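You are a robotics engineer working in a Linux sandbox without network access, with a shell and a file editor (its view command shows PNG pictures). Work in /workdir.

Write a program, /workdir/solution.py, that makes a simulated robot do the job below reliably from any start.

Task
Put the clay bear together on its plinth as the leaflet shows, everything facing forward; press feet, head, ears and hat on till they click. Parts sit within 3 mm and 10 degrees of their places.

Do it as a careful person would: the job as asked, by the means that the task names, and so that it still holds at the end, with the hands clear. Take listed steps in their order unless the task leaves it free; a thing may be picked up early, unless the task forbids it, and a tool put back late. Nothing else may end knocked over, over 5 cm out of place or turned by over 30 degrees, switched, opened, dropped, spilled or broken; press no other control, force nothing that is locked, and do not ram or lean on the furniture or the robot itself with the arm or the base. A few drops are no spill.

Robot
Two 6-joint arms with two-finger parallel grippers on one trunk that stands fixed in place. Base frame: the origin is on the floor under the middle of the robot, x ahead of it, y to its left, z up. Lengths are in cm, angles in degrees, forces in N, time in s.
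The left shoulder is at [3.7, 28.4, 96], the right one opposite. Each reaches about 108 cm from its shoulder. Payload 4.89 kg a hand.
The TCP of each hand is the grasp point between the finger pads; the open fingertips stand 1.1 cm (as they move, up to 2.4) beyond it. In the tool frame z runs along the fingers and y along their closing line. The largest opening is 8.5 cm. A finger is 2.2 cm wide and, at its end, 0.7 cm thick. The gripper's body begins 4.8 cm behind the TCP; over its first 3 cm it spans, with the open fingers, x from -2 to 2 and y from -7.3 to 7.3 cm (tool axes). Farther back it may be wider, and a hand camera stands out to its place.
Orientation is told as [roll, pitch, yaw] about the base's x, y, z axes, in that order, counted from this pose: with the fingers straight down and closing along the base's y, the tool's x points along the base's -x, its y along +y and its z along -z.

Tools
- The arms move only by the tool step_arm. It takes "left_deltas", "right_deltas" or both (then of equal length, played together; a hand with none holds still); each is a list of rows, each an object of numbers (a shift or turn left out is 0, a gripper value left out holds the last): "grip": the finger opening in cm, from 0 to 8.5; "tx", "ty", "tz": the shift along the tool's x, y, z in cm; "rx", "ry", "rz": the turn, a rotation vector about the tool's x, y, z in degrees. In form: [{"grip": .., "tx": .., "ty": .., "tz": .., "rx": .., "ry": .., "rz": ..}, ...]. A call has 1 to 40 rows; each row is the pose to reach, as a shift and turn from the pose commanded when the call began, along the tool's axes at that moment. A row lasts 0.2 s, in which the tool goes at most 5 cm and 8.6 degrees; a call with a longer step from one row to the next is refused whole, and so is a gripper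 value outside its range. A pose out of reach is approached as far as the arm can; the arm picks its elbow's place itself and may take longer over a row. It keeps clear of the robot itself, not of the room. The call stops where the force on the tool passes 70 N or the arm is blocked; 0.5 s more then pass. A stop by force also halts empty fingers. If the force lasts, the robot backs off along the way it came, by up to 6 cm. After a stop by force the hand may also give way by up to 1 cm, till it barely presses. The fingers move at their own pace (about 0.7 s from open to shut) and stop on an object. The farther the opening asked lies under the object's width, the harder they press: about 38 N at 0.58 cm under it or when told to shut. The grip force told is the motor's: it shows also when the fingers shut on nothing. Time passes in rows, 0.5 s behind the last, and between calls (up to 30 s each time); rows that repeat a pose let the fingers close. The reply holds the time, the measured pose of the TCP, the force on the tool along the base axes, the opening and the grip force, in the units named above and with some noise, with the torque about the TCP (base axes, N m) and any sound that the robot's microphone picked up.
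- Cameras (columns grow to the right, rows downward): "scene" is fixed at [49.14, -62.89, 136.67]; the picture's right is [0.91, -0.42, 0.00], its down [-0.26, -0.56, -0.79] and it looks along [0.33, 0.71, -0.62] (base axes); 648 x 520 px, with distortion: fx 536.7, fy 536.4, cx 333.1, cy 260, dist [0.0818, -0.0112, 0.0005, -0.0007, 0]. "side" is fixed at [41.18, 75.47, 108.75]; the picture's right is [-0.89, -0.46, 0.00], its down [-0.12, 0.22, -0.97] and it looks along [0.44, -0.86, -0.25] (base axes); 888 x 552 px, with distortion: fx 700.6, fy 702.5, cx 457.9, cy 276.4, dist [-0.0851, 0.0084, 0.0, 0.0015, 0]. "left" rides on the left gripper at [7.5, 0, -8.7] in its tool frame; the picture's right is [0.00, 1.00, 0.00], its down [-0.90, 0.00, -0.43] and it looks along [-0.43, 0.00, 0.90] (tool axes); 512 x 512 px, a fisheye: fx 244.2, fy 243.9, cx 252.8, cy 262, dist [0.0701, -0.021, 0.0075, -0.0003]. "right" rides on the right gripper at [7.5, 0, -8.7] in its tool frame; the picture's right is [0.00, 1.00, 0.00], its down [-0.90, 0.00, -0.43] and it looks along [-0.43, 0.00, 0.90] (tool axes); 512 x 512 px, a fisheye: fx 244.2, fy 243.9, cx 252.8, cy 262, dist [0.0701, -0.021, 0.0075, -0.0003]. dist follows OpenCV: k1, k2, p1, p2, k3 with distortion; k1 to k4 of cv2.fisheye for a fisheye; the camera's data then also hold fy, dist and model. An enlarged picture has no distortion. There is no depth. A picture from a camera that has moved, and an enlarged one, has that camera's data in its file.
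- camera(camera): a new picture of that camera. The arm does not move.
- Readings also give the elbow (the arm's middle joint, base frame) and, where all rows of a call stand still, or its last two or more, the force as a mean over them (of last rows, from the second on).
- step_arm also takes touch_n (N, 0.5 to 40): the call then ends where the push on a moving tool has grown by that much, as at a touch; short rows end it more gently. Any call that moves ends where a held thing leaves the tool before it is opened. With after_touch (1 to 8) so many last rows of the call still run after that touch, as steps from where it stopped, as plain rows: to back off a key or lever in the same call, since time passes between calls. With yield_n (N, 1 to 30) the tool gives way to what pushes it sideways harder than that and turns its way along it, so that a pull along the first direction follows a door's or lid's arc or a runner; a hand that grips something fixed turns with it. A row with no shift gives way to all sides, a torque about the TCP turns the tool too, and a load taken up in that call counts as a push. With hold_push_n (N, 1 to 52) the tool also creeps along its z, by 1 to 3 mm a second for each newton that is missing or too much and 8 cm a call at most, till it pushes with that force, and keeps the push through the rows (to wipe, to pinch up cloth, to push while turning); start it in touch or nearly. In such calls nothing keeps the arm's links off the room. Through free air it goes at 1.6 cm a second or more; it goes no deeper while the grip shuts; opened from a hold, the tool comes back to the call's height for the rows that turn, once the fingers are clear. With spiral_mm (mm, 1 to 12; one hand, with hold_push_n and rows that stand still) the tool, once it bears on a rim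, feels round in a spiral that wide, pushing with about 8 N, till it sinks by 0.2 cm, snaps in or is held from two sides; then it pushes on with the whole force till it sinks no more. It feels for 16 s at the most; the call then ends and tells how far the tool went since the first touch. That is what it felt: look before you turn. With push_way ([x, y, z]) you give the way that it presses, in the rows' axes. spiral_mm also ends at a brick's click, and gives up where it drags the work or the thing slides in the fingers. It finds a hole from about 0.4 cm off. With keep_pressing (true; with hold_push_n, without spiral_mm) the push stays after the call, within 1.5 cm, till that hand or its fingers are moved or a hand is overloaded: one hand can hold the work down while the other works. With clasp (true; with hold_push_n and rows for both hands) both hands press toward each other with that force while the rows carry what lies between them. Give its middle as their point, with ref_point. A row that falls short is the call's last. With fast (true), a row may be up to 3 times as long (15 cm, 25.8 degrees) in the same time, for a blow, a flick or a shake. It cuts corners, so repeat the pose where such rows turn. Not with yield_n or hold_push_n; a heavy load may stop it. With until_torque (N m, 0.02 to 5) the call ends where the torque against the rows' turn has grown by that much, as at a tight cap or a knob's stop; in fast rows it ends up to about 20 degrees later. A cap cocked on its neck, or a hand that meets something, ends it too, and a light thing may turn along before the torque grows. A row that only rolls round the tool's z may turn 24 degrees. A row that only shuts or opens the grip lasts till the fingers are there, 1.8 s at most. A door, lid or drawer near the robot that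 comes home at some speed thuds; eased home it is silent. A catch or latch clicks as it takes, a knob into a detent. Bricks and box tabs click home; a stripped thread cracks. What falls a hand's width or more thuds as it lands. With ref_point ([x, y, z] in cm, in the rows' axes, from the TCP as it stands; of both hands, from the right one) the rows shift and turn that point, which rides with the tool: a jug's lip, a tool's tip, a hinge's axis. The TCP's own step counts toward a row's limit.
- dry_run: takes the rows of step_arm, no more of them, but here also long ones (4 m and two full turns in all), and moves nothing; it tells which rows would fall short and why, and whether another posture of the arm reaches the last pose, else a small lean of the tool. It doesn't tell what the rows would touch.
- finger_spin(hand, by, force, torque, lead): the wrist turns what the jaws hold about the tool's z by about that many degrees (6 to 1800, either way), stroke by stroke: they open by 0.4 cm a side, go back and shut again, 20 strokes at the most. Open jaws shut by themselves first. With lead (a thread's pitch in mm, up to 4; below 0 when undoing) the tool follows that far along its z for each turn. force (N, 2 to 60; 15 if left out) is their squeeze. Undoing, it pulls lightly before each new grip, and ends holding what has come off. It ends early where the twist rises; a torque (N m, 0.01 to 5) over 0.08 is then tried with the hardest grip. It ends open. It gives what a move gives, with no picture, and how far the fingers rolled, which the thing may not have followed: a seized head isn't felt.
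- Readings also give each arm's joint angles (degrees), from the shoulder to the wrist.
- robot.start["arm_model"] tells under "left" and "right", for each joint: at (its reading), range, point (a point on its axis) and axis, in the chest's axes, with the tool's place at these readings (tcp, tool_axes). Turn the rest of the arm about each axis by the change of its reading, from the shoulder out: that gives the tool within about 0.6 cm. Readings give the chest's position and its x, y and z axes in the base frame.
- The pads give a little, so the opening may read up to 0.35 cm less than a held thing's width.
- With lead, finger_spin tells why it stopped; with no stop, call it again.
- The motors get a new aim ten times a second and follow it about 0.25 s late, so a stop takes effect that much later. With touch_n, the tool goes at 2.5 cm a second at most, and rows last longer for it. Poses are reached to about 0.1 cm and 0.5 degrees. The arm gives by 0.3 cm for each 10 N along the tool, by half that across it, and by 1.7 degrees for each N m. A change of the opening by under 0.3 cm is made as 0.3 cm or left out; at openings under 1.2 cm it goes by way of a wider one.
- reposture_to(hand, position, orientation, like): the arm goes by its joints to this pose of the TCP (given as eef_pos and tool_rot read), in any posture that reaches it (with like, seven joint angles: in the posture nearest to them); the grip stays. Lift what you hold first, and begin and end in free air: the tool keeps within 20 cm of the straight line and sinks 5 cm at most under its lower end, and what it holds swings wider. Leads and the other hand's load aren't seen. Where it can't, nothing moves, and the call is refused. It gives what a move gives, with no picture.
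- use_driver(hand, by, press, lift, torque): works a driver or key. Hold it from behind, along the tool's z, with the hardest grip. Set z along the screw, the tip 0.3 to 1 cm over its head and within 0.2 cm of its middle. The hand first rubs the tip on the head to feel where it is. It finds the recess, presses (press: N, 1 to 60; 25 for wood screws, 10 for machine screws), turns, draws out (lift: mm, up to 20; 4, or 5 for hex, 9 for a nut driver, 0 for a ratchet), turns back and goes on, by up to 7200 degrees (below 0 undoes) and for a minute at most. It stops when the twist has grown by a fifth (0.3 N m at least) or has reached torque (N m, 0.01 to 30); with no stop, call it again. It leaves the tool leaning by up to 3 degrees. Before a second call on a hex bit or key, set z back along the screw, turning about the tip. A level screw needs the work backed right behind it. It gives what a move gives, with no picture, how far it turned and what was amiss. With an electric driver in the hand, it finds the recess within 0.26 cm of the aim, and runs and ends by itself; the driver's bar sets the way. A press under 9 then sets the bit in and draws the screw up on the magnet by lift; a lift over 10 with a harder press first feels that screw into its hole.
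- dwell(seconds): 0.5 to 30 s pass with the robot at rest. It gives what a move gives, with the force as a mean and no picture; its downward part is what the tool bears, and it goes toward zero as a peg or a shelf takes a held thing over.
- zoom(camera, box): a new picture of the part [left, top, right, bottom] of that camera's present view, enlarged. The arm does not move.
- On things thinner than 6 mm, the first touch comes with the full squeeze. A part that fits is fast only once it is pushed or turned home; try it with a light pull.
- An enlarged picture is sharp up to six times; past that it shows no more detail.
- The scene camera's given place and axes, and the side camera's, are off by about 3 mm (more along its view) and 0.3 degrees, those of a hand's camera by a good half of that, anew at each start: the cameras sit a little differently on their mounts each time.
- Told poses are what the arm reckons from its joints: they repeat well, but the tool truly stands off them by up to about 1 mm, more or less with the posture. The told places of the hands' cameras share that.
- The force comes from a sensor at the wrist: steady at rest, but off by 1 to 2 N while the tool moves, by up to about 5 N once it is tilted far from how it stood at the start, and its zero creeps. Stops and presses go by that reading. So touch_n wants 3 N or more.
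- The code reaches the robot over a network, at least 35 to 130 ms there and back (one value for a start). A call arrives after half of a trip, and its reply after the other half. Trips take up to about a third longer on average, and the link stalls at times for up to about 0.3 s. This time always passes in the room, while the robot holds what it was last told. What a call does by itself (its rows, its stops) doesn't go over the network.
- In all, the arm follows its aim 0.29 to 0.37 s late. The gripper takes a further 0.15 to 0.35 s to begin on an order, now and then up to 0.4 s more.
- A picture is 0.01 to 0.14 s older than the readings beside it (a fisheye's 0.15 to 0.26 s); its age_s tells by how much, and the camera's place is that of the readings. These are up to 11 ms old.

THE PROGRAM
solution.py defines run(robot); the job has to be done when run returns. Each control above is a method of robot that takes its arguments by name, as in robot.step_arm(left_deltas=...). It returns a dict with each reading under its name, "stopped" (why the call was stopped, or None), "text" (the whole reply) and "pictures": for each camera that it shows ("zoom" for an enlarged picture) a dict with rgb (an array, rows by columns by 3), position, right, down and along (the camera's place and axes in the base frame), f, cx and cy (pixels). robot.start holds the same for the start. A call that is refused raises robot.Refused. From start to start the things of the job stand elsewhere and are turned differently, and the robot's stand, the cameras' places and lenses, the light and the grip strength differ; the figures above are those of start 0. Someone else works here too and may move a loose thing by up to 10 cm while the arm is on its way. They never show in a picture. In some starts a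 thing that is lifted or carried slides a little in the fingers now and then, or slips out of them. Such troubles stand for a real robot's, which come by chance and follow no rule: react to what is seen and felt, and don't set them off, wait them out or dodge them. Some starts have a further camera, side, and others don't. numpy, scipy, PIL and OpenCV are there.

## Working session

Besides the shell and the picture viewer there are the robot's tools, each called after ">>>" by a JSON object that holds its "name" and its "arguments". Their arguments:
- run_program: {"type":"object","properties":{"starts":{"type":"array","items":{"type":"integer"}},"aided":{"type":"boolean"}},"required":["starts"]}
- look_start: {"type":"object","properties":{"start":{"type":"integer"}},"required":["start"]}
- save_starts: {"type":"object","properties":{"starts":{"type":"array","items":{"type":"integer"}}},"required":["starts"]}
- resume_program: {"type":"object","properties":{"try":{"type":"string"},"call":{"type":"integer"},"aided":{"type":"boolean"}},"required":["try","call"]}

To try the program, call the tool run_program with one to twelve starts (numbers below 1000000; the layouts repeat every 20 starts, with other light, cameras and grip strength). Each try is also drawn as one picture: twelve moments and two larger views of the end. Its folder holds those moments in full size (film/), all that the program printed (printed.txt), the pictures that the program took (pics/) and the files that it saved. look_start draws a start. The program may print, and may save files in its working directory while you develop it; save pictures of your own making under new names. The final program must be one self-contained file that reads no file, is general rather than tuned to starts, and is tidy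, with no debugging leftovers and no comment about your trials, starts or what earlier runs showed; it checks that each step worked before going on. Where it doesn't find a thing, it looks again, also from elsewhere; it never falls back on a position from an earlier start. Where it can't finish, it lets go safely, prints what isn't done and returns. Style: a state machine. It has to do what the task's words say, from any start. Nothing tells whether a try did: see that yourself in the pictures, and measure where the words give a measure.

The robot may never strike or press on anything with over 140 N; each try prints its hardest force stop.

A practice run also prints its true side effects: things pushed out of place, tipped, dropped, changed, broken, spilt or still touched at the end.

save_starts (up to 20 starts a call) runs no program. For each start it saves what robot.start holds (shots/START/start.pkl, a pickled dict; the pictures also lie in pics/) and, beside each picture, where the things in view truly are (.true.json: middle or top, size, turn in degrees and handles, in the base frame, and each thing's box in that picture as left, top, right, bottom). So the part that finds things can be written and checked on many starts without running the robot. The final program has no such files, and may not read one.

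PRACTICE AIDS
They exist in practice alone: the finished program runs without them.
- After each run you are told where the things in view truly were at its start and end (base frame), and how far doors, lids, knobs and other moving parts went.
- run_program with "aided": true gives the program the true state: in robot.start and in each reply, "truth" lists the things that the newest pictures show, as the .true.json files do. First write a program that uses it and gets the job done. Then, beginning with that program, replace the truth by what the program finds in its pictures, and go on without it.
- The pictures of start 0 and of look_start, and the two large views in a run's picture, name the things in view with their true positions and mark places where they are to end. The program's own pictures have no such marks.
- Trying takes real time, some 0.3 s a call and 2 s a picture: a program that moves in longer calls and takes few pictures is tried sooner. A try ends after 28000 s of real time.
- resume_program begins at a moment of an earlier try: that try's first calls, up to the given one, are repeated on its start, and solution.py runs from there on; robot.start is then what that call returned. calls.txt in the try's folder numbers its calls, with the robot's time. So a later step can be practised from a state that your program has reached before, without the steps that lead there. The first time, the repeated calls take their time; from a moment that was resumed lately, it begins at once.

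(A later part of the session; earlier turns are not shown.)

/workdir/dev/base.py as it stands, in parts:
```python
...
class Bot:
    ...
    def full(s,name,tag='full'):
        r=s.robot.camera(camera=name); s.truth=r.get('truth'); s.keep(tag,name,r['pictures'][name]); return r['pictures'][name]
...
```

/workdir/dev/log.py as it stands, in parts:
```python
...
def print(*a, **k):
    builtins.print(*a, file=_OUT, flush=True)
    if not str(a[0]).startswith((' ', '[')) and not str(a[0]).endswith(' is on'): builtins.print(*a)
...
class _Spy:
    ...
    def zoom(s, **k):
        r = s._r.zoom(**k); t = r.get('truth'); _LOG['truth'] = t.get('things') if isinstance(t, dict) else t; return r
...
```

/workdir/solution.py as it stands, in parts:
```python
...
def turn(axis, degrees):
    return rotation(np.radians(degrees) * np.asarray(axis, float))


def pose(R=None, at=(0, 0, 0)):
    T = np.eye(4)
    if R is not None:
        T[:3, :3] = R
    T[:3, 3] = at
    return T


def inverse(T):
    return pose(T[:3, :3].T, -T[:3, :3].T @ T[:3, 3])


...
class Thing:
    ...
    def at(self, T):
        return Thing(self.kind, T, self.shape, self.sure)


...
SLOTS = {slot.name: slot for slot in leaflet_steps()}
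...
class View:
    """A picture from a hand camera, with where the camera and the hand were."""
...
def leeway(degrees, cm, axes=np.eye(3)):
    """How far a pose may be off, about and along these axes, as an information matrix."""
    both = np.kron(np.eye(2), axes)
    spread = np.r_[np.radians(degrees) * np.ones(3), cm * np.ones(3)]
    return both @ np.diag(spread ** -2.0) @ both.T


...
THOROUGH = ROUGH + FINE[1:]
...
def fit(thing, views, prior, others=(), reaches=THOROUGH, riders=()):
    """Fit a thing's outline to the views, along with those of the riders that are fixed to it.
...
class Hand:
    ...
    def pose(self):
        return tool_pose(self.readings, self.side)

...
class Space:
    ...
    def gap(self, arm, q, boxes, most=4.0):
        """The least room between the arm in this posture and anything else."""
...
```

View /workdir/dev/ends018.png

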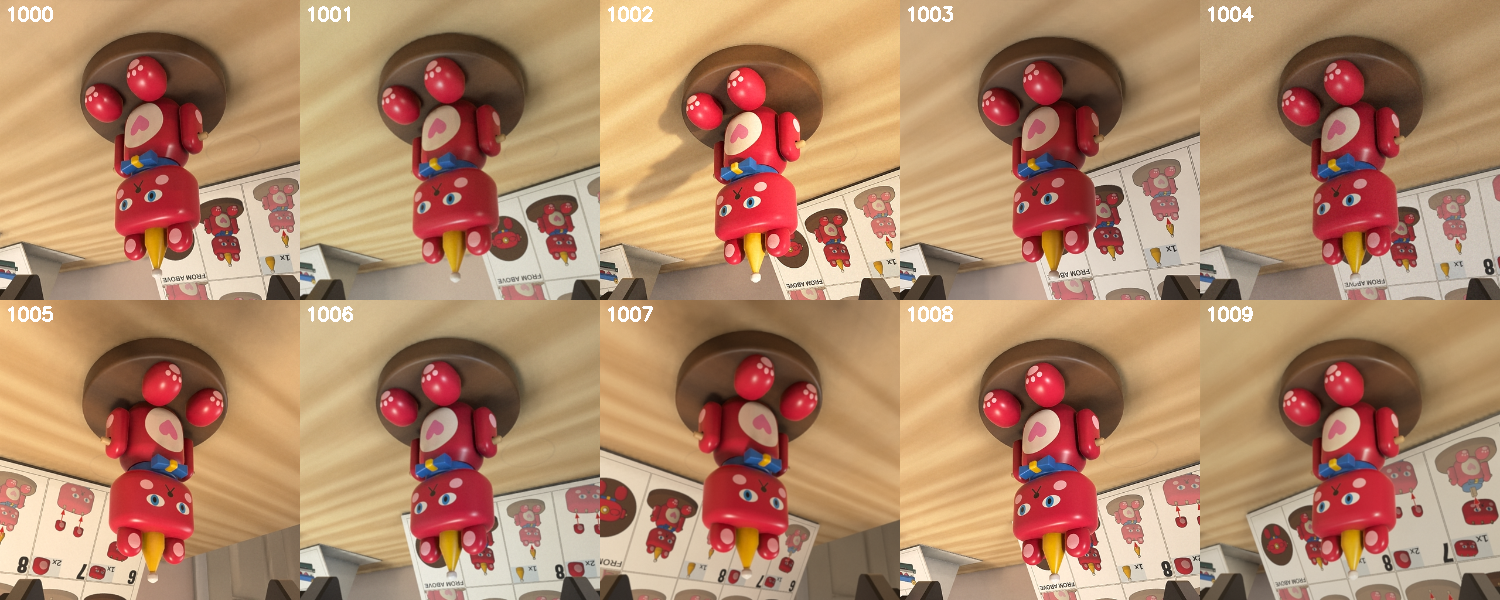

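```bash
cd /workdir; sed -n 100,300p src/b_shapes.py; grep -n -i "hat" src/[c-i]_*.py | grep -v -i -E "that|what" | head -30
```

```text
    areas = np.pi * half_across * half_z / len(inside) / np.maximum(normals @ facing, 0.4)
    return Mark("-red", painted, *onto(rim), inside, normals, areas)


def mouth(ink, outline, z, facing):
    """The mouth of a hole in a flat top or underside."""
    rim = np.c_[outline, np.full(len(outline), z)]
    normals = np.tile(facing, (len(rim), 1))
    areas = np.full(len(rim), ConvexHull(outline).volume / len(rim))
    return Mark(ink, False, rim, normals, rim * (0.6, 0.6, 1), normals, areas)


PLINTH_RADIUS, PLINTH_TOP, POST_TOP, POST_Y = 6.4, 1.8, 10.3, 0.4
FOOT_PEG, FOOT_PEG_HEIGHT = (2.2, -3.92), 0.72
BODY_HEIGHT, BODY_SIDE, DOWEL_Z, DOWEL_END = 5.6, 2.8, 4.1, 4.8
ARM_HOLE_Z, ARM_HALF = 2.8, 0.7
COLLAR_HEIGHT, HEAD_HEIGHT, HEAD_PEG_X, HEAD_PEG_HEIGHT = 0.9, 4.6, 2.1, 0.69
LEAFLET_HALF, LEAFLET_SLOPE = 21, np.array([0, 13.5, 26.45])


def make_shapes():
    square = np.array([(-0.48, -0.48), (0.48, -0.48), (0.48, 0.48), (-0.48, 0.48)])
    post = np.vstack([block((0, POST_Y, z), (half, half, 0))
                      for z, half in ((PLINTH_TOP, 0.45), (POST_TOP - 0.2, 0.45), (POST_TOP, 0.31))])
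    disc = loft(PLINTH_RADIUS, PLINTH_RADIUS, 2,
                [(0, 0.975), (0.16, 1), (PLINTH_TOP - 0.16, 1), (PLINTH_TOP, 0.975)], 80)
    plinth = Shape([Solid("-light", disc), Solid("any", post)]
                   + [Solid("light", peg(0.28, FOOT_PEG_HEIGHT) + (s * FOOT_PEG[0], FOOT_PEG[1], PLINTH_TOP))
                      for s in (-1, 1)], step=0.35)

    lump = Solid("red", loft(1.3, 1.6, 2.38, [
        (0, 0.9), (0.08, 0.965), (0.21, 1), (0.95, 1), (1.2, 0.977), (1.45, 0.9), (1.65, 0.776),
        (1.8, 0.626), (1.9, 0.47), (1.96, 0.31), (2, 0.08)]))
    foot = Shape([lump], [patch(lump, -Y, 0, 0.61, 0.505, 0.365), patch(lump, -Y, 0, 1.315, 0.18, 0.19),
                          patch(lump, -Y, -0.54, 1.165, 0.18, 0.19), patch(lump, -Y, 0.54, 1.165, 0.18, 0.19),
                          mouth("-red", oval(0.31, 0.31, 2, 20), 0, -Z)])

    trunk = Solid("red", loft(BODY_SIDE, 2.4, 2.32, [(0, 0.825), (1, 1), (4.63, 0.993), (BODY_HEIGHT, 0.757)], 56))
    dowels = [Solid("light", peg(0.28, DOWEL_END - 2.75) @ turn(Y, 90 * s).T + (2.75 * s, 0, DOWEL_Z)) for s in (-1, 1)]
    body = Shape([trunk] + dowels, [patch(trunk, -Y, 0, 2.555, 2.015, 2.07),
                                    mouth("-red", square, BODY_HEIGHT, Z), mouth("-red", square, 0, -Z)], step=0.3)

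    limb = Solid("red", loft(0.71, 1.15, 2.97, [
        (0, 0.8), (0.1, 0.95), (0.3, 0.995), (0.6, 1), (3, 0.92), (3.3, 0.885), (3.55, 0.783),
        (3.75, 0.616), (3.85, 0.46), (3.9, 0.22)]))
    arm = Shape([limb], [patch(limb, s * X, 0, 0.91, 0.6, 0.57) for s in (-1, 1)]
                + [patch(limb, s * X, 0, ARM_HOLE_Z, 0.355, 0.355, painted=False) for s in (-1, 1)])

    ring = loft(2.1, 2.1, 2, [(0, 0.94), (0.13, 1), (0.77, 1), (COLLAR_HEIGHT, 0.94)], 56)
    collar = Shape([Solid("blue", ring), Solid("yellow", block((0, -2.56, 0.45), (0.31, 0.39, 0.25)))]
                   + [Solid("blue", block((0.93 * s, -2.33, 0.45), (0.57, 0.4, 0.38), -5.4 * s)) for s in (-1, 1)],
                   [mouth("-blue", square, COLLAR_HEIGHT, Z), mouth("-blue", square, 0, -Z)])

    skull = Solid("red", loft(3.5, 2.3, 2.8, [
        (0, 0.635), (0.04, 0.724), (0.16, 0.815), (0.36, 0.892), (0.61, 0.95), (0.9, 0.987), (1.22, 1),
        (3.76, 1), (3.99, 0.992), (4.19, 0.97), (4.36, 0.934), (4.49, 0.886), (4.57, 0.83), (HEAD_HEIGHT, 0.764)], 56))
    head = Shape([skull] + [Solid("-red", peg(0.25, HEAD_PEG_HEIGHT) + (s * HEAD_PEG_X, 0, HEAD_HEIGHT))
                            for s in (-1, 0, 1)],
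                 [patch(skull, -Y, 1.31 * s, 2.75, 0.745, 0.47) for s in (-1, 1)]
                 + [patch(skull, -Y, 2.025 * s, 1.61, 0.49, 0.39) for s in (-1, 1)]
                 + [mouth("-red", square, 0, -Z)], step=0.3)

    lobe = Solid("red", loft(0.985, 0.67, 2.47, [
        (0, 0.935), (0.95, 1), (1.25, 0.975), (1.5, 0.875), (1.68, 0.742), (1.83, 0.563), (1.93, 0.37), (1.98, 0.17)]))
    ear = Shape([lobe], [patch(lobe, s * Y, 0, 0.945, 0.54, 0.558) for s in (-1, 1)]
                + [mouth("-red", oval(0.28, 0.28, 2, 20), 0, -Z)], step=0.2)

    t = np.linspace(0.15, np.pi - 0.15, 8)
    hat = Shape([Solid("yellow", loft(0.9, 0.9, 2, [(0, 1), (1.03, 1), (3.05, 0.195)], 36)),
                 Solid("-yellow", loft(0.415, 0.415, 2, np.c_[3.3 - 0.415 * np.cos(t), np.sin(t)], 16))],
                [mouth("-yellow", oval(0.28, 0.28, 2, 20), 0, -Z)], step=0.2)

    board = block((0, 0.1, 0), (LEAFLET_HALF, 0.1, 0))
    leaflet = Shape([Solid("any", np.vstack([board, board + LEAFLET_SLOPE]))], step=1.2)
    return dict(plinth=plinth, foot=foot, body=body, arm=arm, collar=collar, head=head, ear=ear, hat=hat,
                leaflet=leaflet)


SHAPES = make_shapes()


@dataclass(eq=False)
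class Thing:
    kind: str
    pose: np.ndarray
    shape: Shape = None
    sure: bool = False

    def __post_init__(self):
        self.shape = self.shape or SHAPES[self.kind]

    @property
    def centre(self):
        return apply(self.pose, self.shape.centre)

    @property
    def corners(self):
        return apply(self.pose, self.shape.corners)

    def at(self, T):
        return Thing(self.kind, T, self.shape, self.sure)


def strayed(a, b):
    """How far apart two poses of a part are, with 20 degrees counting as a cm."""
    return length(a.centre - b.centre) + twist(a.pose, b.pose) / 20


def without(things, one):
    return [thing for thing in things if thing is not one]


@dataclass(frozen=True, eq=False)
class Slot:
    """A peg on a parent: its root, the way a part goes onto it, its length, and the mouth of the part's hole."""
    name: str
    kind: str
    parent: str
    root: tuple
    way: np.ndarray
    travel: float
    clicks: bool
    mouth: tuple = (0, 0, 0)

    @property
    def seat(self):
        return pose(None, np.subtract(self.root, self.mouth))

    @property
    def on_post(self):
        return self.root[:2] == (0, POST_Y)

    @property
    def sideways(self):
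        return self.way @ Z > -0.5

    @property
    def tip(self):
        return self.root - self.travel * self.way


def leaflet_steps():
    """The slots in the leaflet's order.  Left and right are the bear's own."""
    sides = (("left", 1), ("right", -1))

    def on_post(kind, z, clicks=False):
        return [Slot(kind, kind, "plinth", (0, POST_Y, z), -Z, POST_TOP - z, clicks)]

    def on_head(name, kind, x):
        return Slot(name, kind, "head", (x, 0, HEAD_HEIGHT), -Z, HEAD_PEG_HEIGHT, True)

    return ([Slot(side + " foot", "foot", "plinth", (s * FOOT_PEG[0], FOOT_PEG[1], PLINTH_TOP), -Z,
                  FOOT_PEG_HEIGHT, True) for side, s in sides]
            + on_post("body", PLINTH_TOP)
            + [Slot(side + " arm", "arm", "body", (s * BODY_SIDE, 0, DOWEL_Z), -s * X, DOWEL_END - BODY_SIDE,
                    False, (-s * ARM_HALF, 0, ARM_HOLE_Z)) for side, s in sides]
            + on_post("collar", PLINTH_TOP + BODY_HEIGHT)
            + on_post("head", PLINTH_TOP + BODY_HEIGHT + COLLAR_HEIGHT, clicks=True)
            + [on_head(side + " ear", "ear", s * HEAD_PEG_X) for side, s in sides]
            + [on_head("hat", "hat", 0)])


SLOTS = {slot.name: slot for slot in leaflet_steps()}
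COLOURS = dict(foot="red", body="red", arm="red", head="red", ear="red", collar="blue", hat="yellow")
FRONTED = ("foot", "body", "head")

# The directions in a part that can point down when it lies about, the likeliest first.
HAT_FLANK = turn(X, 12) @ Y
RESTS = dict(foot=(-Z, Z, X, -X, Y, -Y), body=(-Z, Z, Y, -Y), arm=(-Z, X, Y), head=(-Z, Y, -Y, X, -X, Z),
             ear=(-Y, -Z, X), collar=(-Z,), hat=(HAT_FLANK, Y, -Z))

# Those on which it is safe to lay it down.
STEADY = dict(foot=(-Z, X, -X), body=(-Z, Y, -Y), arm=(-Z, X), head=(-Z, Y, -Y), ear=(-Z, -Y), collar=(-Z,),
              hat=(-Z, HAT_FLANK))

# The turns that leave a part looking the same.
HALF_TURN = pose(turn(Z, 180))
SYMMETRIES = {kind: [np.eye(4)] for kind in COLOURS}
SYMMETRIES["arm"] = [np.eye(4), HALF_TURN]
SYMMETRIES["hat"] = [pose(turn(Z, a)) for a in range(0, 360, 90)]

# How a part can be held: the closing axis, the width, and the heights on its axis that the pads should cover.
GRIPS = dict(foot=[(X, 2.6, (0.5, 0.75, 0.95)), (Y, 3.2, (0.5, 0.75, 0.95))],
             body=[(Y, 4.8, (3.1, 3.8, 4.5)), (X, 5.6, (1.4, 2.0, 2.6))],
             arm=[(Y, 2.25, (1.8, 2.3, 2.8)), (X, 1.4, (1.8, 2.3, 2.8))],
             collar=[(heading(yaw), 4.2, (0.45, 0.6, 0.75)) for yaw in (0, 15, -15, 30, -30)],
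             head=[(Y, 4.6, (2.2, 2.9, 3.6)), (X, 7.0, (1.8, 2.5, 3.2))],
             ear=[(Y, 1.34, (0.85, 1.0, 1.15)), (X, 1.97, (0.85, 1.0, 1.15))],
             hat=[(X, 1.8, (0.5, 0.75, 1.0))])


def resting(kind, down, yaw, x, y, level):
    """A part that lies on a level with this direction of it down and its middle over x, y."""
    shape = SHAPES[kind]
    R = turn(Z, yaw) @ (turn(X, 180) if down @ Z > 0.99 else aligning(down, -Z))
    middle = R @ shape.centre
    return Thing(kind, pose(R, (x - middle[0], y - middle[1], level - (shape.corners @ R[2]).min())))


def settled(thing, level):
    """A part that is let go on a level, once it has tipped onto its nearest side."""
src/e_finding.py:168:    if a.kind == "hat":
src/g_room.py:61:        turned_by = angle(seat[:3, 2], part.pose[:3, 2]) if slot.kind == "hat" else \
src/h_planner.py:222:            for tilt in (-24, 24) if part.kind in ("hat", "ear") and down @ Z < -0.99 else ():
```

```bash
cd /workdir; grep -n -E "short|def |^[A-Z_, ]+ = " src/i_job.py | head -120; sed -n 45,75p src/g_room.py
```

```text
7:LOOKOUTS = ((62, 20, 0, 22), (52, 24, -15, 28), (72, 24, -25, 12), (60, 36, 0, 22), (46, 18, 0, 10))
8:MOST_TROUBLES, MOST_STEPS = 16, 420
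9:TOLERANCE_CM, TOLERANCE_DEGREES = 0.3, 10
10:ON_CHAMFER, ENTERED = 0.12, 0.38
13:def search_pattern(spacing):
32:    def __init__(self, robot):
43:    def run(self):
59:    def travel(self, hand, goal, width=None, then=()):
69:    def check_hold(self, hand):
74:    def make_room_for(self, hand):
79:    def look_from(self, hands, point, bearings, lean, reach, but=()):
87:    def fit_figure(self, at, views, degrees, cm, reaches, others=()):
95:    def find_figure(self, wides):
117:    def track(self, views, name, degrees):
130:    def see_hold(self, hand):
137:    def look_round(self):
148:    def make_out(self, doubt):
165:    def survey(self):
170:            R = turn(Z, yaw * hand.outward) @ turn(Y, -lean) @ FINGERS_DOWN
192:    def calibrate(self):
215:    def examine(self):
239:    def choose(self):
254:    def approach(self):
255:        """Stop short of the part and see exactly how it lies."""
274:    def grasp(self):
278:        T = part.pose @ plan.grasp
304:    def entry(self, gap):
309:    def depth(self):
313:    def look_at_joint(self):
318:    def align(self):
345:    def peck(self, offset):
361:    def insert(self):
376:    def seat(self):
387:    def push_to_click(self, hand, way, to_go):
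394:    def press(self):
399:    def let_go(self, hand, slack):
406:    def release(self):
413:    def measure(self, slot, views):
423:    def judge(self, slot, part):
431:        verdict = f"the {slot.name} is {10 * to_go:.1f} mm short and {turned_by:.0f} degrees off"
443:    def inspect(self):
457:    def tamp(self):
473:    def set_down(self):
487:    def lower(self, hand, T):
496:    def review(self):
502:    def free(self, hand):
517:    def recover(self):
522:    def finish(self):
534:def run(robot):
    def due(self):
        """The open slots of the leaflet's first unfinished step."""
        todo = [slot for slot in SLOTS.values() if slot.name not in self.mounted]
        return [slot for slot in todo if slot.kind == todo[0].kind]

    def lacks(self, colour):
        """The kinds of this colour of which a part is still to be found."""
        todo = Counter(slot.kind for slot in SLOTS.values() if slot.name not in self.mounted)
        found = Counter(part.kind for part in self.loose if part.sure)
        return [kind for kind in todo - found if COLOURS[kind] == colour]

    def misfit(self, slot, part):
        """How a part stands to its seat: cm still to go, cm beside the peg, degrees turned."""
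        seat, way = self.seat(slot), self.way(slot)
        off = apply(seat, slot.mouth) - min((apply(part.pose @ S, slot.mouth) for S in SYMMETRIES[slot.kind]),
                                            key=lambda mouth: -mouth @ way)
        turned_by = angle(seat[:3, 2], part.pose[:3, 2]) if slot.kind == "hat" else \
            min(twist(seat, part.pose @ S) for S in SYMMETRIES[slot.kind])
        return float(off @ way), length(off - (off @ way) * way), turned_by

    def on_peg(self, slot, part):
        to_go, beside, turned_by = self.misfit(slot, part)
        return -0.5 < to_go < slot.travel - 0.25 and beside < 0.4 and turned_by < 40

    def space(self, but=None, arms=(), fine=False):
        """What a hand has to keep clear of, but for one loose part or slot.  Off the work area it stays high."""
        balls = [(np.zeros((0, 3)), 0), *arms, (np.reshape(self.unclear, (-1, 3)), 4.5)]
        for things, margin in ((self.figure(but), 0.08), (without(self.loose, but), 0.4), (self.leaflets, self.berth)):
            balls += [(apply(t.pose, t.shape.skin if fine else t.shape.sparse), margin + 0.3 * (not fine))
                      for t in things]
        if self.plinth:
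```

```bash
cd /workdir; cat > dev/hats.py <<'E'
import glob,cv2,numpy as np
tiles=[]
for d in ['runs/019_start1018','runs/019_start1014','runs/018_start1005']:
    ps=sorted(glob.glob(d+'/pics/*zoom.png'))[-22:]
    best=[]
    for p in ps:
        im=cv2.imread(p); h=cv2.cvtColor(im,cv2.COLOR_BGR2HSV)
        m=((h[...,0]>17)&(h[...,0]<32)&(h[...,1]>190)&(h[...,2]>110)).astype(np.uint8)
        n,l,s,c=cv2.connectedComponentsWithStats(m)
        if n>1:
            k=1+np.argmax(s[1:,4]); best.append((s[k,4],p,c[k],max(s[k,2],s[k,3])))
    for a,p,c,w in sorted(best,key=lambda b:-b[0])[:6]:
        im=cv2.imread(p); r=int(w*0.85)
        t=cv2.getRectSubPix(im,(2*r,2*r),tuple(map(float,c))); tiles.append(cv2.resize(t,(240,240),interpolation=cv2.INTER_CUBIC))
cv2.imwrite('dev/hats.png',np.vstack([np.hstack(tiles[i:i+6]) for i in range(0,18,6)]))
E
python3 dev/hats.py
```

```text
(no output)
```

View /workdir/dev/hats.png

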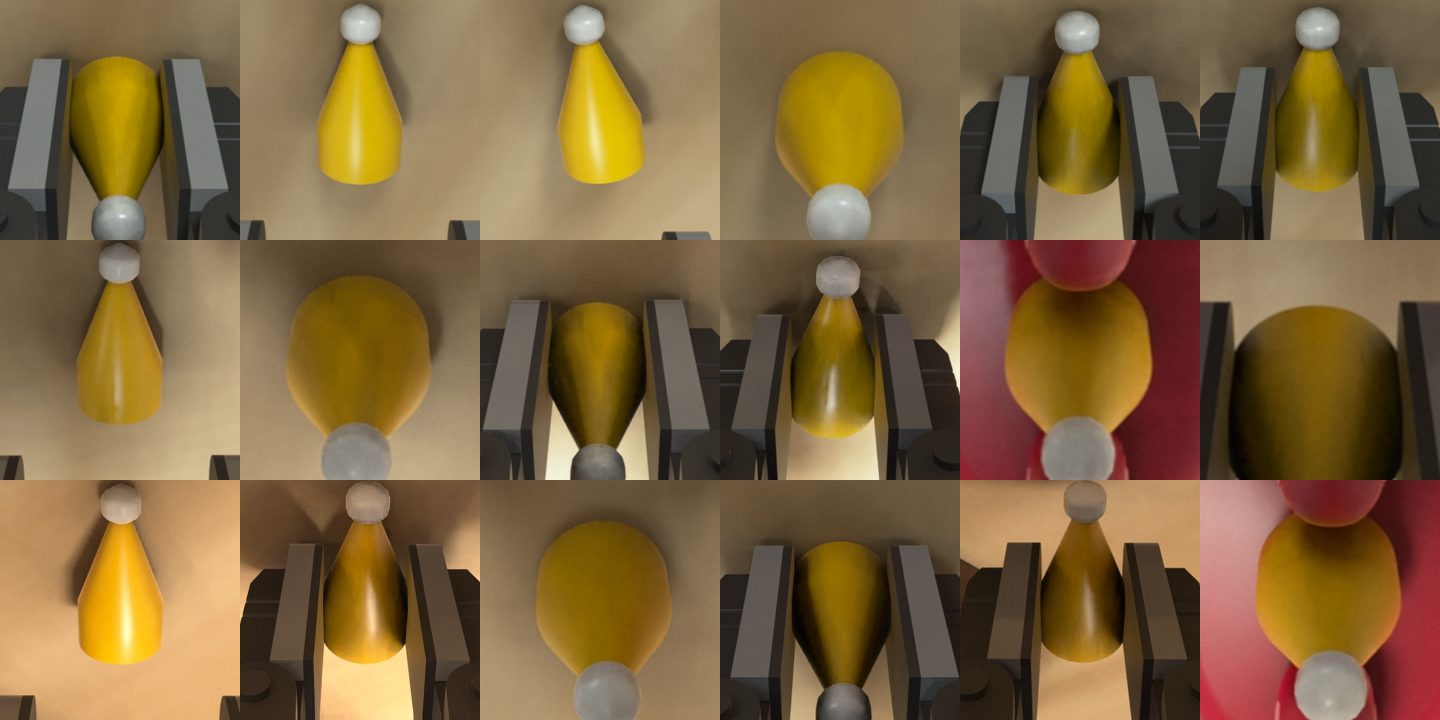

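```bash
cd /workdir; sed -n 340,540p src/i_job.py
```

```text
        if slid or not self.track([far, self.look_at_joint()], slot.parent, 0.05):
            hand.line(self.entry(HOVER))
            return State.ALIGN
        return State.INSERT

    def peck(self, offset):
        """Try the part lightly on its peg, so far off the place that was seen.  Gives how deep it went."""
        hand, slot = self.plan.hand, self.plan.slot
        way = self.room.way(slot)
        across = unit(np.cross(way, hand.load().centre - hand.aimed().eye))
        before = shifted(self.entry(0.3), offset[0] * np.cross(across, way) + offset[1] * across)
        goal = shifted(before, (0.9 if slot.sideways else 1.4) * way)
        hand.line(before, 0.3)
        hand.follow(straight(before, goal, 0.13) + [goal], touch_n=4 if slot.sideways else 7)
        if not slot.sideways and ON_CHAMFER < self.depth() < ENTERED:
            hand.line(goal, 0.13, touch_n=12)
        self.check_hold(hand)
        if slot.sideways and not self.track([self.look_at_joint()], slot.parent, 1):
            return None
        return self.depth()

    def insert(self):
        """Feel for the peg round the place that was seen, till the part sinks onto it."""
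        hand, slot = self.plan.hand, self.plan.slot
        offsets, depths = search_pattern(0.2 if slot.on_post else 0.14), []
        for offset in offsets[:7 if self.aims < 2 else None]:
            if (depth := self.peck(offset)) is None:
                break
            depths.append(depth)
            if max(depths) - min(0, np.median(depths)) > ENTERED:
                if depth < max(depths):
                    self.peck(offsets[np.argmax(depths)])
                return State.SEAT
        hand.line(shifted(hand.pose, -(HOVER + max(0, self.depth())) * self.room.way(slot)), 0.5)
        return State.ALIGN

    def seat(self):
        """Slide the part along its peg till it meets its seat."""
        hand, slot = self.plan.hand, self.plan.slot
        way, to_go = self.room.way(slot), slot.travel - self.depth()
        if to_go > 0.2 or slot.sideways:
            close = shifted(hand.pose, max(0, to_go - 0.7) * way)
            goal = shifted(hand.pose, (to_go + (0.12 if slot.sideways else 0.6)) * way)
            hand.follow(straight(hand.pose, close, 0.4) + straight(close, goal, 0.13) + [goal] * 2,
                        touch_n=4 if slot.sideways else 7)
        return State.PRESS if slot.clicks else State.RELEASE

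    def push_to_click(self, hand, way, to_go):
        """Push harder and harder till there is a click."""
        seated = shifted(hand.pose, to_go * way)
        for force in (18, 26, 34):
            if not hand.clicked:
                hand.line(shifted(seated, (0.4 + 0.06 * force) * way), 0.12, touch_n=force)

    def press(self):
        slot = self.plan.slot
        self.push_to_click(self.plan.hand, self.room.way(slot), slot.travel - self.depth())
        return State.RELEASE

    def let_go(self, hand, slack):
        """Open the fingers a little and draw them back.  Gives the part where it was let go."""
        part, hand.held = hand.load(), None
        hand.grip(hand.width + slack)
        hand.line(backed(hand.pose, STANDOFF), 0.5, touch_n=8)
        return part

    def release(self):
        room, hand, slot = self.room, self.plan.hand, self.plan.slot
        part = self.let_go(hand, SLACK_ON_FIGURE)
        (self.clicked.add if hand.clicked else self.clicked.discard)(slot.name)
        room.note(slot, part, seated=hand.clicked)
        return State.INSPECT

    def measure(self, slot, views):
        """A mounted part as the views show it, or None if it is not there."""
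        room = self.room
        starts = [room.part(slot.name), Thing(slot.kind, room.seat(slot))]
        along = 0.03 if slot.name in self.clicked else 0.15
        prior = leeway(4, np.where(slot.way, along, 0.05), starts[1].pose[:3, :3])
        part, agreement = max((fit(start, views, prior, room.figure(but=slot.name)) for start in starts),
                              key=lambda pair: pair[1])
        return part if agreement > FAIR else None

    def judge(self, slot, part):
        """Gives whether a part stays as it is.  One that sits badly, and can be moved, counts as loose again."""
        room = self.room
        if not part or not room.on_peg(slot, part):
            del room.mounted[slot.name]
            raise Trouble(f"the {slot.name} is not on its peg")
        to_go, beside, turned_by = room.misfit(slot, part)
        off = max(np.hypot(to_go, beside) / TOLERANCE_CM, turned_by / TOLERANCE_DEGREES)
        verdict = f"the {slot.name} is {10 * to_go:.1f} mm short and {turned_by:.0f} degrees off"
        self.flaws[slot.name] = verdict if off > 1 else None
        if off < 0.7 or slot.name in self.clicked or self.corrections[slot.name] > 2:
            room.note(slot, part, seated=True)
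            return True
        print(verdict)
        del room.mounted[slot.name]
        self.corrections[slot.name] += 1
        part.sure = True
        room.loose.append(part)
        return False

    def inspect(self):
        """See whether the part that was just let go sits where it should."""
        room, hand, slot = self.room, self.plan.hand, self.plan.slot
        view = hand.close_up(np.vstack([room.part(slot.name).corners, room.part(slot.parent).corners]))
        self.track([view], slot.parent, 0.3)
        part = self.measure(slot, [view])
        if not part:
            part = room.part(slot.name) if slot.name in self.clicked else self.measure(slot, self.look_round())
        if not self.judge(slot, part):
            return State.CHOOSE
        print(f"the {slot.name} is on")
        self.setbacks = 0
        return State.TAMP if slot.clicks and slot.name not in self.clicked else State.CHOOSE

    def tamp(self):
        """Press from above, with shut fingers, on a part that has not clicked in the grip."""
        slot = self.plan.slot
        part = self.room.part(slot.name)
        hand, T = self.planner.pressing(part, self.room.space(but=slot.name, fine=True))
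        if hand:
            self.make_room_for(hand)
            self.travel(hand, shifted(T, LIFT * Z), 0)
            hand.sounds = []
            hand.line(shifted(T, -0.8 * Z), 0.2, touch_n=5)
            self.push_to_click(hand, -Z, 0)
            hand.line(shifted(T, LIFT * Z))
            if hand.clicked:
                self.clicked.add(slot.name)
        return State.CHOOSE

    def set_down(self):
        """Lay the held part on the table."""
        room, plan = self.room, self.plan
        hand = plan.hand
        hand.hold(self.see_hold(hand) or hand.load())
        goal = self.planner.setting_down(hand, None if plan.slot else plan.goal)
        if goal is None:
            raise Trouble(f"no place for the {hand.held.kind}")
        self.lower(hand, hand.placing(goal))
        part = settled(self.let_go(hand, SLACK_ON_TABLE), room.level)
        room.loose.append(part)
        self.setbacks += bool(plan.slot)
        return State.CHOOSE

    def lower(self, hand, T):
        """Bring the hand over a pose and down till it, or what it holds, meets the table."""
        self.travel(hand, shifted(T, LIFT * Z))
        above = shifted(T, 0.8 * Z)
        hand.follow(straight(hand.pose, above, 0.5) + straight(above, shifted(T, -0.1 * Z), 0.13)
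                    + [shifted(T, -0.1 * Z)] * 2, touch_n=3)

    # The end, and mishaps

    def review(self):
        """Measure once more the parts that the head does not lock on the post."""
        views = self.look_round()
        right = [self.judge(slot, self.measure(slot, views)) for slot in SLOTS.values() if not slot.on_post]
        return State.FINISH if all(right) else State.CHOOSE

    def free(self, hand):
        """Leave a hand empty and drawn back, with what it held on the table if there is a way there."""
        if hand.held and hand.pinches:
            try:
                goal = self.planner.setting_down(hand)
                if goal is not None:
                    self.lower(hand, hand.placing(goal))
            except Trouble:
                hand.line(shifted(hand.pose, (self.room.level - hand.pose[2, 3]) * Z), 0.4, touch_n=4)
        hand.held = None
        if distance(hand.pose, hand.rest) > 2 and hand.width < WIDEST - 0.3:
            hand.grip(hand.width + SLACK_ON_TABLE)
            if hand.arm.solve(backed(hand.pose, 4)) is not None:
                hand.line(backed(hand.pose, 4), 0.5, touch_n=8)

    def recover(self):
        for hand in self.hands:
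            self.free(hand)
        return State.SURVEY

    def finish(self):
        """Say what is not done, if anything, and take the hands away."""
        undone = [f"the {name} is not on" if name not in self.room.mounted else
                  f"the {name} has not clicked" if slot.clicks and name not in self.clicked else self.flaws.get(name)
                  for name, slot in SLOTS.items()]
        print("Not done: " + "; ".join(filter(None, undone)) if any(undone) else "The bear is put together.")
        for hand in sorted(self.hands, key=lambda hand: -distance(hand.pose, hand.rest)):
            self.free(hand)
            self.travel(hand, hand.rest, WIDEST)
        return State.DONE


def run(robot):
    Job(robot).run()
```

```bash
cd /workdir; sed -n 1,60p dev/mb.py; ls runs/019_start1011/pics | tail -10; cat runs/019_start1011/pics/$(ls runs/019_start1011/pics | grep json | tail -1); sed -n 76,163p src/i_job.py; grep -n -A22 "^class View" src/d_vision.py
```

```text
# measure benchmark: replays the fits of measure() and compares the turn with the truth
exec(open('/workdir/dev/lv.py').read().split("if __name__")[0])
if len(sys.argv)>2: exec(open(sys.argv[2]).read())
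from collections import defaultdict
E=defaultdict(list); A=defaultdict(list); P_=defaultdict(list); rng=np.random.default_rng(0)
for d in sorted(glob.glob('/workdir/runs/'+sys.argv[1])):
    V,Fs=pickle.load(open(d+'/log.pkl','rb'))
    for f in Fs:
        if f['who']!='<genexpr>' or V[f['views'][-1]]['state'] not in('inspect','review') or f['kind']=='hat': continue
        views=[mkview(V[i],c,h) for i,c,h in zip(f['views'],f['cams'],f['held'])]
        for v in views: v.play=0.05
        th=Thing(f['kind'],f['start']); th=th.at(turned(th.pose,turn(Z,rng.normal()*3),th.centre))
        g,a=fit(th,views,f['prior'],[Thing(k,T) for k,T in f['others']],f['reaches'])
        T=[t for t in V[f['views'][-1]]['truth'] or [] if t['name'].split()[-1]==g.kind]
        if not T: continue
        t=min(T,key=lambda t:length(g.centre-t['centre'])); key=V[f['views'][-1]]['state']+' '+g.kind
        if length(g.centre-t['centre'])>1: continue
        E[key].append(abs((bearing(g.pose[:3,0])-t['yaw']+90)%180-90)); A[key].append(a); P_[key].append(length(g.centre-t['centre']))
for k in sorted(E): print(f'{k:15s}',len(E[k]),'yaw',np.percentile(E[k],[50,90,100]).round(1),'pos',np.percentile(P_[k],[50,90,100]).round(2),'a',np.percentile(A[k],[0,10,50]).round(2))
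308_zoom.json
308_zoom.png
309_zoom.json
309_zoom.png
318_zoom.json
318_zoom.png
320_zoom.json
320_zoom.png
323_zoom.json
323_zoom.png
{"position": [52.84, -2.51, 94.21], "right": [-0.5733, 0.8193, -0.0012], "down": [0.2727, 0.1921, 0.9427], "along": [0.7727, 0.5401, -0.3336], "f": 534.5, "cx": 250.9, "cy": 390.0, "age_s": 0.182}        if distance(other.pose, other.rest) > 2:
            self.travel(other, other.rest, WIDEST)

    def look_from(self, hands, point, bearings, lean, reach, but=()):
        """Bring one of the hands to where it sees a point.  Gives that hand, or None."""
        for hand, T in self.planner.viewpoints(hands, point, bearings, lean, reach, but):
            self.make_room_for(hand)
            self.travel(hand, T, WIDEST)
            return hand
        return None

    def fit_figure(self, at, views, degrees, cm, reaches, others=()):
        """The plinth, with what is on it, fitted to the views from this place and turn on the table."""
        room = self.room
        start = pose(turn(Z, bearing(at[:3, 0])), (at[0, 3], at[1, 3], room.level or at[2, 3]))
        riders = [Thing(SLOTS[name].kind, start @ T) for name, T in room.mounted.items()]
        prior = leeway((0.05, 0.05, degrees), (cm, cm, 0.04 if room.level else cm))
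        return fit(Thing("plinth", start), views, prior, others, reaches, riders)

    def find_figure(self, wides):
        """Find the plinth in the hands' present views, whether it has been moved or not."""
        room, found = self.room, []
        levels = [room.level] if room.level else self.robot.start["chest position"][2] + np.arange(-40, -4, 2)
        for place in plinth_places(wides, levels):
            plinth, _ = fit(Thing("plinth", pose(None, place)), wides,
                            leeway(0.1, (2, 2, 0.05 if room.level else 2)), reaches=(1.5, 1, 0.5, 0.3))
            views = [hand.close_up(plinth.corners) for hand in self.hands
                     if hand.aimed().sees(apply(plinth.pose, plinth.shape.sparse)).mean() > 0.4]
            yaws = ([bearing(room.plinth.pose[:3, 0])] if room.plinth else []) + plinth_yaws(plinth, views)
            for rank, yaw in enumerate(yaws if views else []):
                start = pose(turn(Z, yaw), plinth.pose[:3, 3])
                fitted, agreement = self.fit_figure(start, views, 5, 0.5, THOROUGH[:-2])
                unmoved = room.plinth and distance(fitted.pose, room.plinth.pose) < 0.6
                found.append((agreement - 0.02 * rank + 0.15 * bool(unmoved), fitted))
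            if max((score for score, _ in found), default=0) > FAIR:
                room.plinth = max(found, key=lambda pair: pair[0])[1]
                room.level = room.level or room.plinth.pose[2, 3]
                room.ground.append(room.plinth.pose[:3, 3])
                return
        raise Trouble("the plinth is not in sight")

    def track(self, views, name, degrees):
        """Bring the figure's pose, and that of one part of it, up to date.  Gives whether it is still there."""
        room = self.room
        plinth, agreement = self.fit_figure(room.plinth.pose, views, degrees, 0.3, ROUGH, room.loose)
        if agreement < POOR or distance(plinth.pose, room.plinth.pose) > 1:
            return False
        room.plinth = self.fit_figure(plinth.pose, views, min(degrees, 0.5), 0.1, FINE, room.loose)[0]
        if name != "plinth":
            part, agreement = fit(room.part(name), views, leeway((0.3, 0.3, 2), 0.03), room.figure(but=name), FINE)
            if agreement > FAIR:
                room.mounted[name] = inverse(room.plinth.pose) @ part.pose
        return True

    def see_hold(self, hand):
        """The held part as a close picture shows it, or None."""
        load = hand.load()
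        view = hand.close_up(load.corners, 1.5)
        view.held = []
        return find_held(load, view, self.room.near(load.centre))

    def look_round(self):
        """Views of the whole figure from its two sides."""
        room, views = self.room, []
        for hand in sorted(self.hands, key=lambda hand: -distance(hand.pose, hand.rest)):
            bearings = [-yaw * hand.outward for yaw in (35, 20, 50, 0)]
            if self.look_from([hand], apply(room.plinth.pose, SLOTS["collar"].root), bearings, 45, 27, but=SHAPES):
                views.append(hand.close_up(np.vstack([thing.corners for thing in room.figure()])))
        if not views or not self.track(views, "plinth", 2):
            raise Trouble("the figure is no longer where it stood")
        return views

    def make_out(self, doubt):
        """Settle what a patch of colour is, as far as its views allow.  Gives whether that is sure."""
        room = self.room
        room.loose = without(room.loose, doubt.guess)
        doubt.guess = identify(doubt.views[-3:], doubt.colour, doubt.at, room)
        if doubt.looks and not (doubt.guess and doubt.guess.sure):
            doubt.guess = identify(doubt.views[-3:], doubt.colour, doubt.at, room, room.lacks(doubt.colour))
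        if doubt.guess and any(length(part.centre - doubt.guess.centre) < 1.5 for part in room.loose):
            return True  # it is a part that is known already
        if doubt.guess:
            doubt.at = doubt.guess.centre
            room.loose.append(doubt.guess)
            room.ground.append(doubt.at)
        return bool(doubt.guess and doubt.guess.sure)

    # Getting to know the table
3:class View:
4-    """A picture from a hand camera, with where the camera and the hand were."""
5-
6-    def __init__(self, picture, mount, tool, width):
7-        """The mount is the camera's error on the hand, or None as long as that is not known."""
8-        self.rgb, self.tool, self.width = picture["rgb"], tool, width
9-        self.size = np.array(self.rgb.shape[1::-1])
10-        self.focal = np.array([picture["f"], picture.get("fy", picture["f"])])
11-        self.middle = np.array([picture["cx"], picture["cy"]])
12-        self.bend = picture["dist"] if picture.get("model") == "fisheye" else None
13-        self.told = pose(np.array([picture[k] for k in ("right", "down", "along")]).T, (tool @ LENS)[:3, 3])
14-        self.camera, self.play = self.told, 0.4
15-        self.held, self.cache = [], {}
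16-        if mount is not None:
17-            self.correct(mount)
18-
19-    def correct(self, mount):
20-        self.camera, self.play = self.told @ mount, 0.05
21-
22-    def posed(self, camera):
23-        view = copy.copy(self)
24-        view.camera = camera
25-        return view
```

```bash
cd /workdir; cat > dev/gap.py <<'E'
import sys,json,glob,cv2,numpy as np
exec(open('/workdir/solution.py').read())
def load(p):
    j=json.load(open(p[:-4]+'.json')); j['rgb']=cv2.imread(p)[...,::-1].copy()
    tool=pose(None,(0,0,500)); v=View(j,None,tool,8.5)
    v.told=pose(v.told[:3,:3],j['position']); v.camera=v.told; return v
for run_,x,y in (('019_start1011',71.8,11),('019_start1012',71.9,-9),('018_start1004',71.9,-4.1)):
    views=[load(p) for p in sorted(glob.glob(f'/workdir/runs/{run_}/pics/*zoom.png'))[-2:]]
    P=pose(turn(Z,-90),(x,y,73.5)); at={'plinth':P}
    for n,s in SLOTS.items(): at[n]=at[s.parent]@s.seat
    for v in views:
        names=list(SLOTS); riders=[Thing(SLOTS[n].kind,at[n]) for n in names if 'arm' not in n]
        pl,a=fit(Thing('plinth',P),[v],leeway(1,0.5),[],THOROUGH,riders)
        v.camera=P@inverse(pl.pose)@v.camera; v.play=0.05; v.cache={}
    out=[]
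    for n in ('left arm','right arm'):
        others=[Thing(SLOTS[m].kind,at[m]) for m in SLOTS if m!=n]
        s=SLOTS[n]; g,a=fit(Thing('arm',at[n]),views,leeway(4,np.where(s.way,0.3,0.05),at[n][:3,:3]),others)
        out.append(f"{n}: {-10*(g.centre-Thing('arm',at[n]).centre)@(P[:3,:3]@s.way):.1f} mm out (agreement {a:.2f})")
    print(run_,out)
E
python3 dev/gap.py; python3 - <<'E'
import cv2,numpy as np
a=[cv2.resize(cv2.imread(f'/workdir/runs/019_start1011/pics/{n}_zoom.png'),(640,640)) for n in (320,323)]
cv2.imwrite('/workdir/dev/gap.png',np.hstack([cv2.rotate(x,cv2.ROTATE_180) for x in a]))
E
```

```text
019_start1011 ['left arm: -0.6 mm out (agreement 0.85)', 'right arm: 1.6 mm out (agreement 0.84)']
019_start1012 ['left arm: -0.4 mm out (agreement 0.86)', 'right arm: 0.2 mm out (agreement 0.87)']
018_start1004 ['left arm: 0.5 mm out (agreement 0.87)', 'right arm: -0.7 mm out (agreement 0.84)']
```

View /workdir/dev/gap.png

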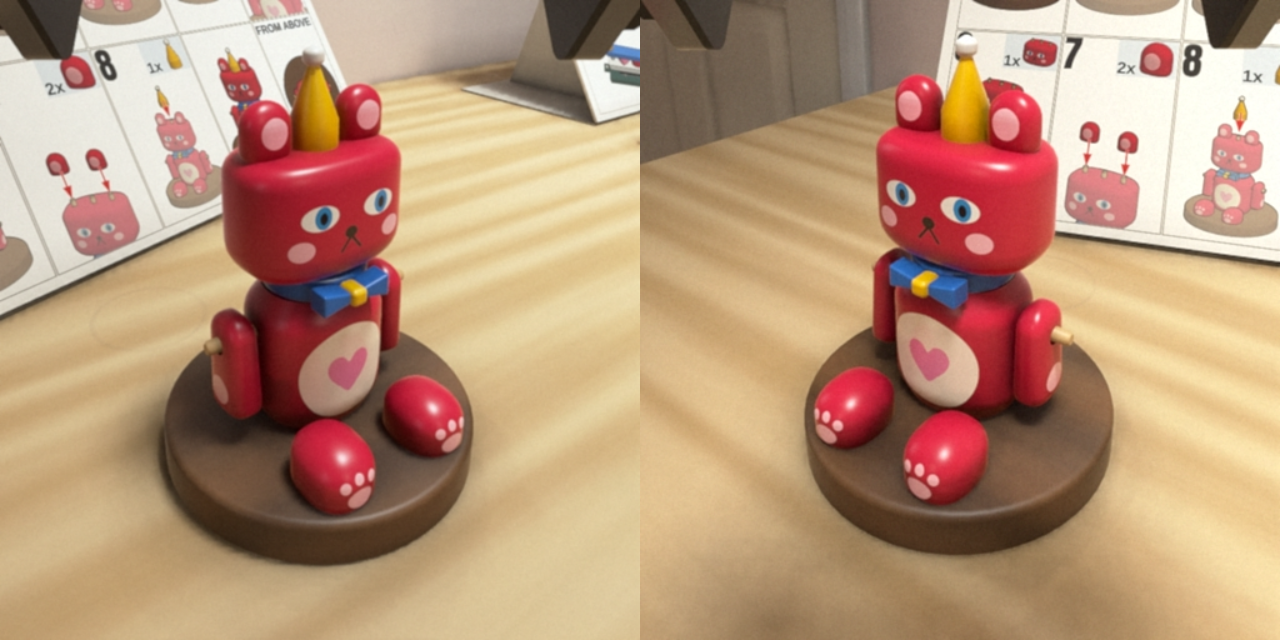

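```bash
cd /workdir; cmp solution.py runs/019_start1019/solution.py && cmp solution.py runs/018_start1000/solution.py && echo "same file as tested"; grep -n -B6 -A3 "has slipped" src/*.py | cut -c1-150 | head -50; cat > dev/seq.py <<'E'
import sys,glob,cv2,numpy as np
def sheet(d,lo,hi,n):
    ps=sorted(glob.glob(d+'/pics/*.png')); ps=ps[int(lo*len(ps)):int(hi*len(ps))][:n]
    t=[]
    for p in ps:
        im=cv2.resize(cv2.imread(p),(130,130)); cv2.putText(im,p.split('/')[-1][:3],(2,12),0,0.45,(255,255,255),1); t.append(im)
    while len(t)%12: t.append(np.zeros((130,130,3),np.uint8))
    return np.vstack([np.hstack(t[i:i+12]) for i in range(0,len(t),12)])
cv2.imwrite('dev/seq.png',np.vstack([sheet('runs/018_start1004',0.26,0.55,48),np.full((12,1560,3),255,np.uint8),sheet('runs/019_start1014',0.5,0.8,48)]))
E
python3 dev/seq.py
```

```text
same file as tested
src/i_job.py-66-        if stopped:
src/i_job.py-67-            raise Trouble(stopped)
src/i_job.py-68-
src/i_job.py-69-    def check_hold(self, hand):
src/i_job.py-70-        if hand.held and (not hand.pinches or abs(hand.width - self.plan.width) > 0.6):
src/i_job.py-71-            kind, hand.held = hand.held.kind, None
src/i_job.py:72:            raise Trouble(f"the {kind} has slipped")
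src/i_job.py-73-
src/i_job.py-74-    def make_room_for(self, hand):
src/i_job.py-75-        other = self.planner.other(hand)
```

View /workdir/dev/seq.png

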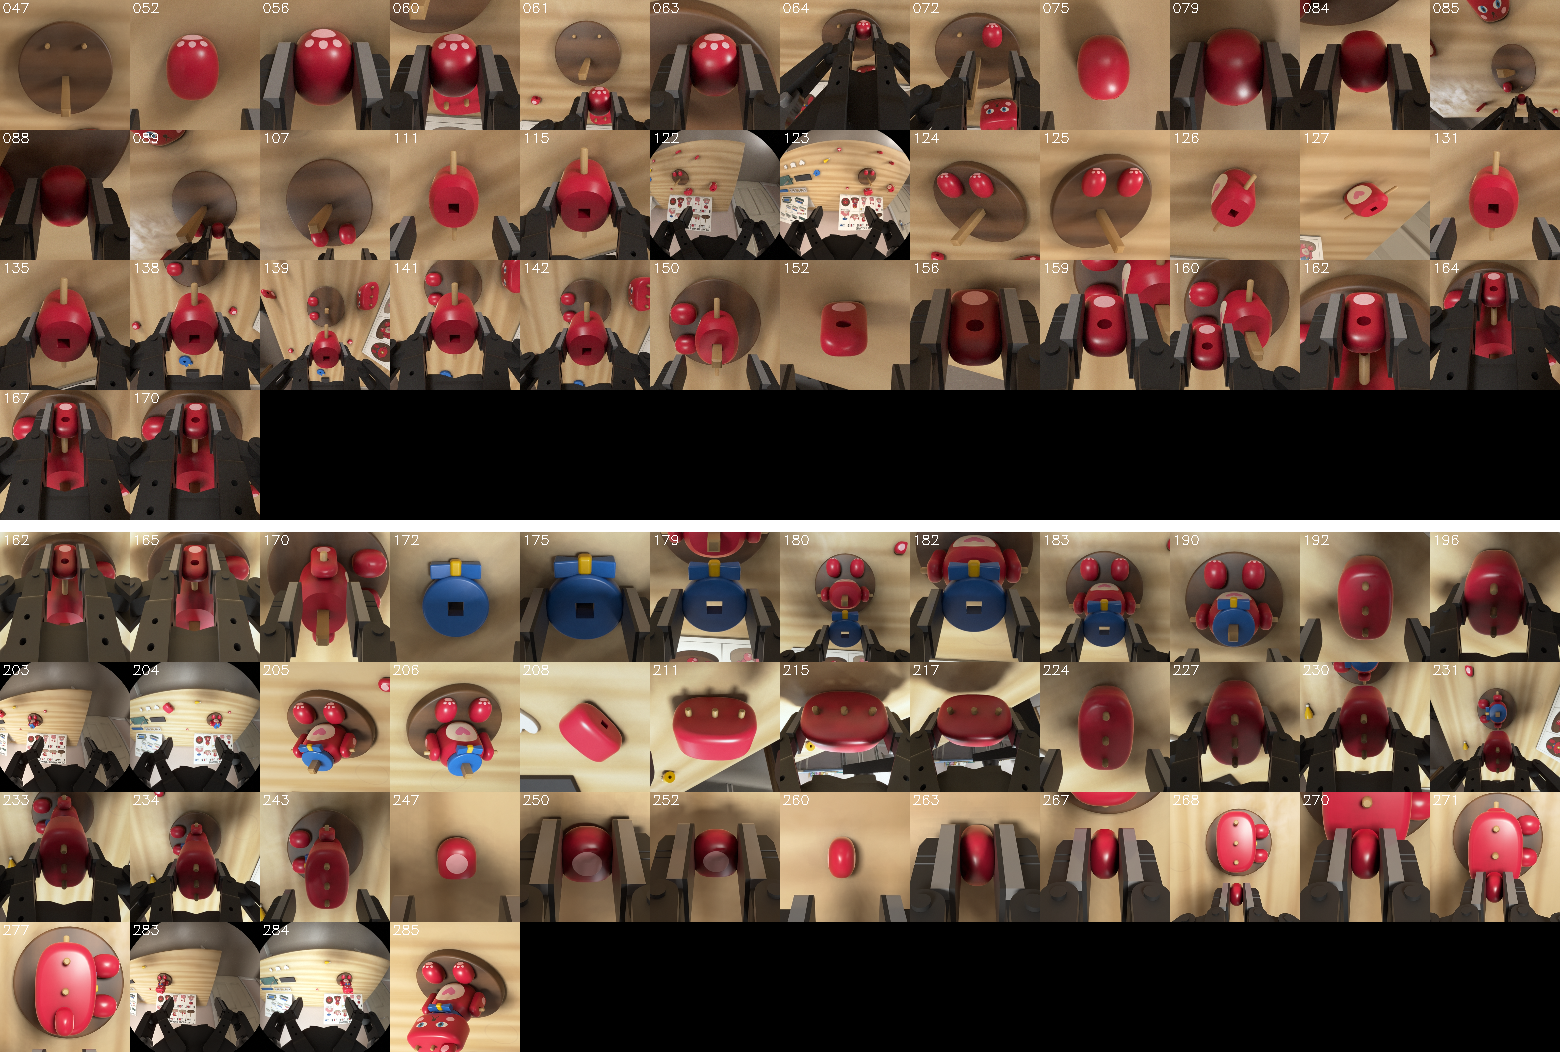

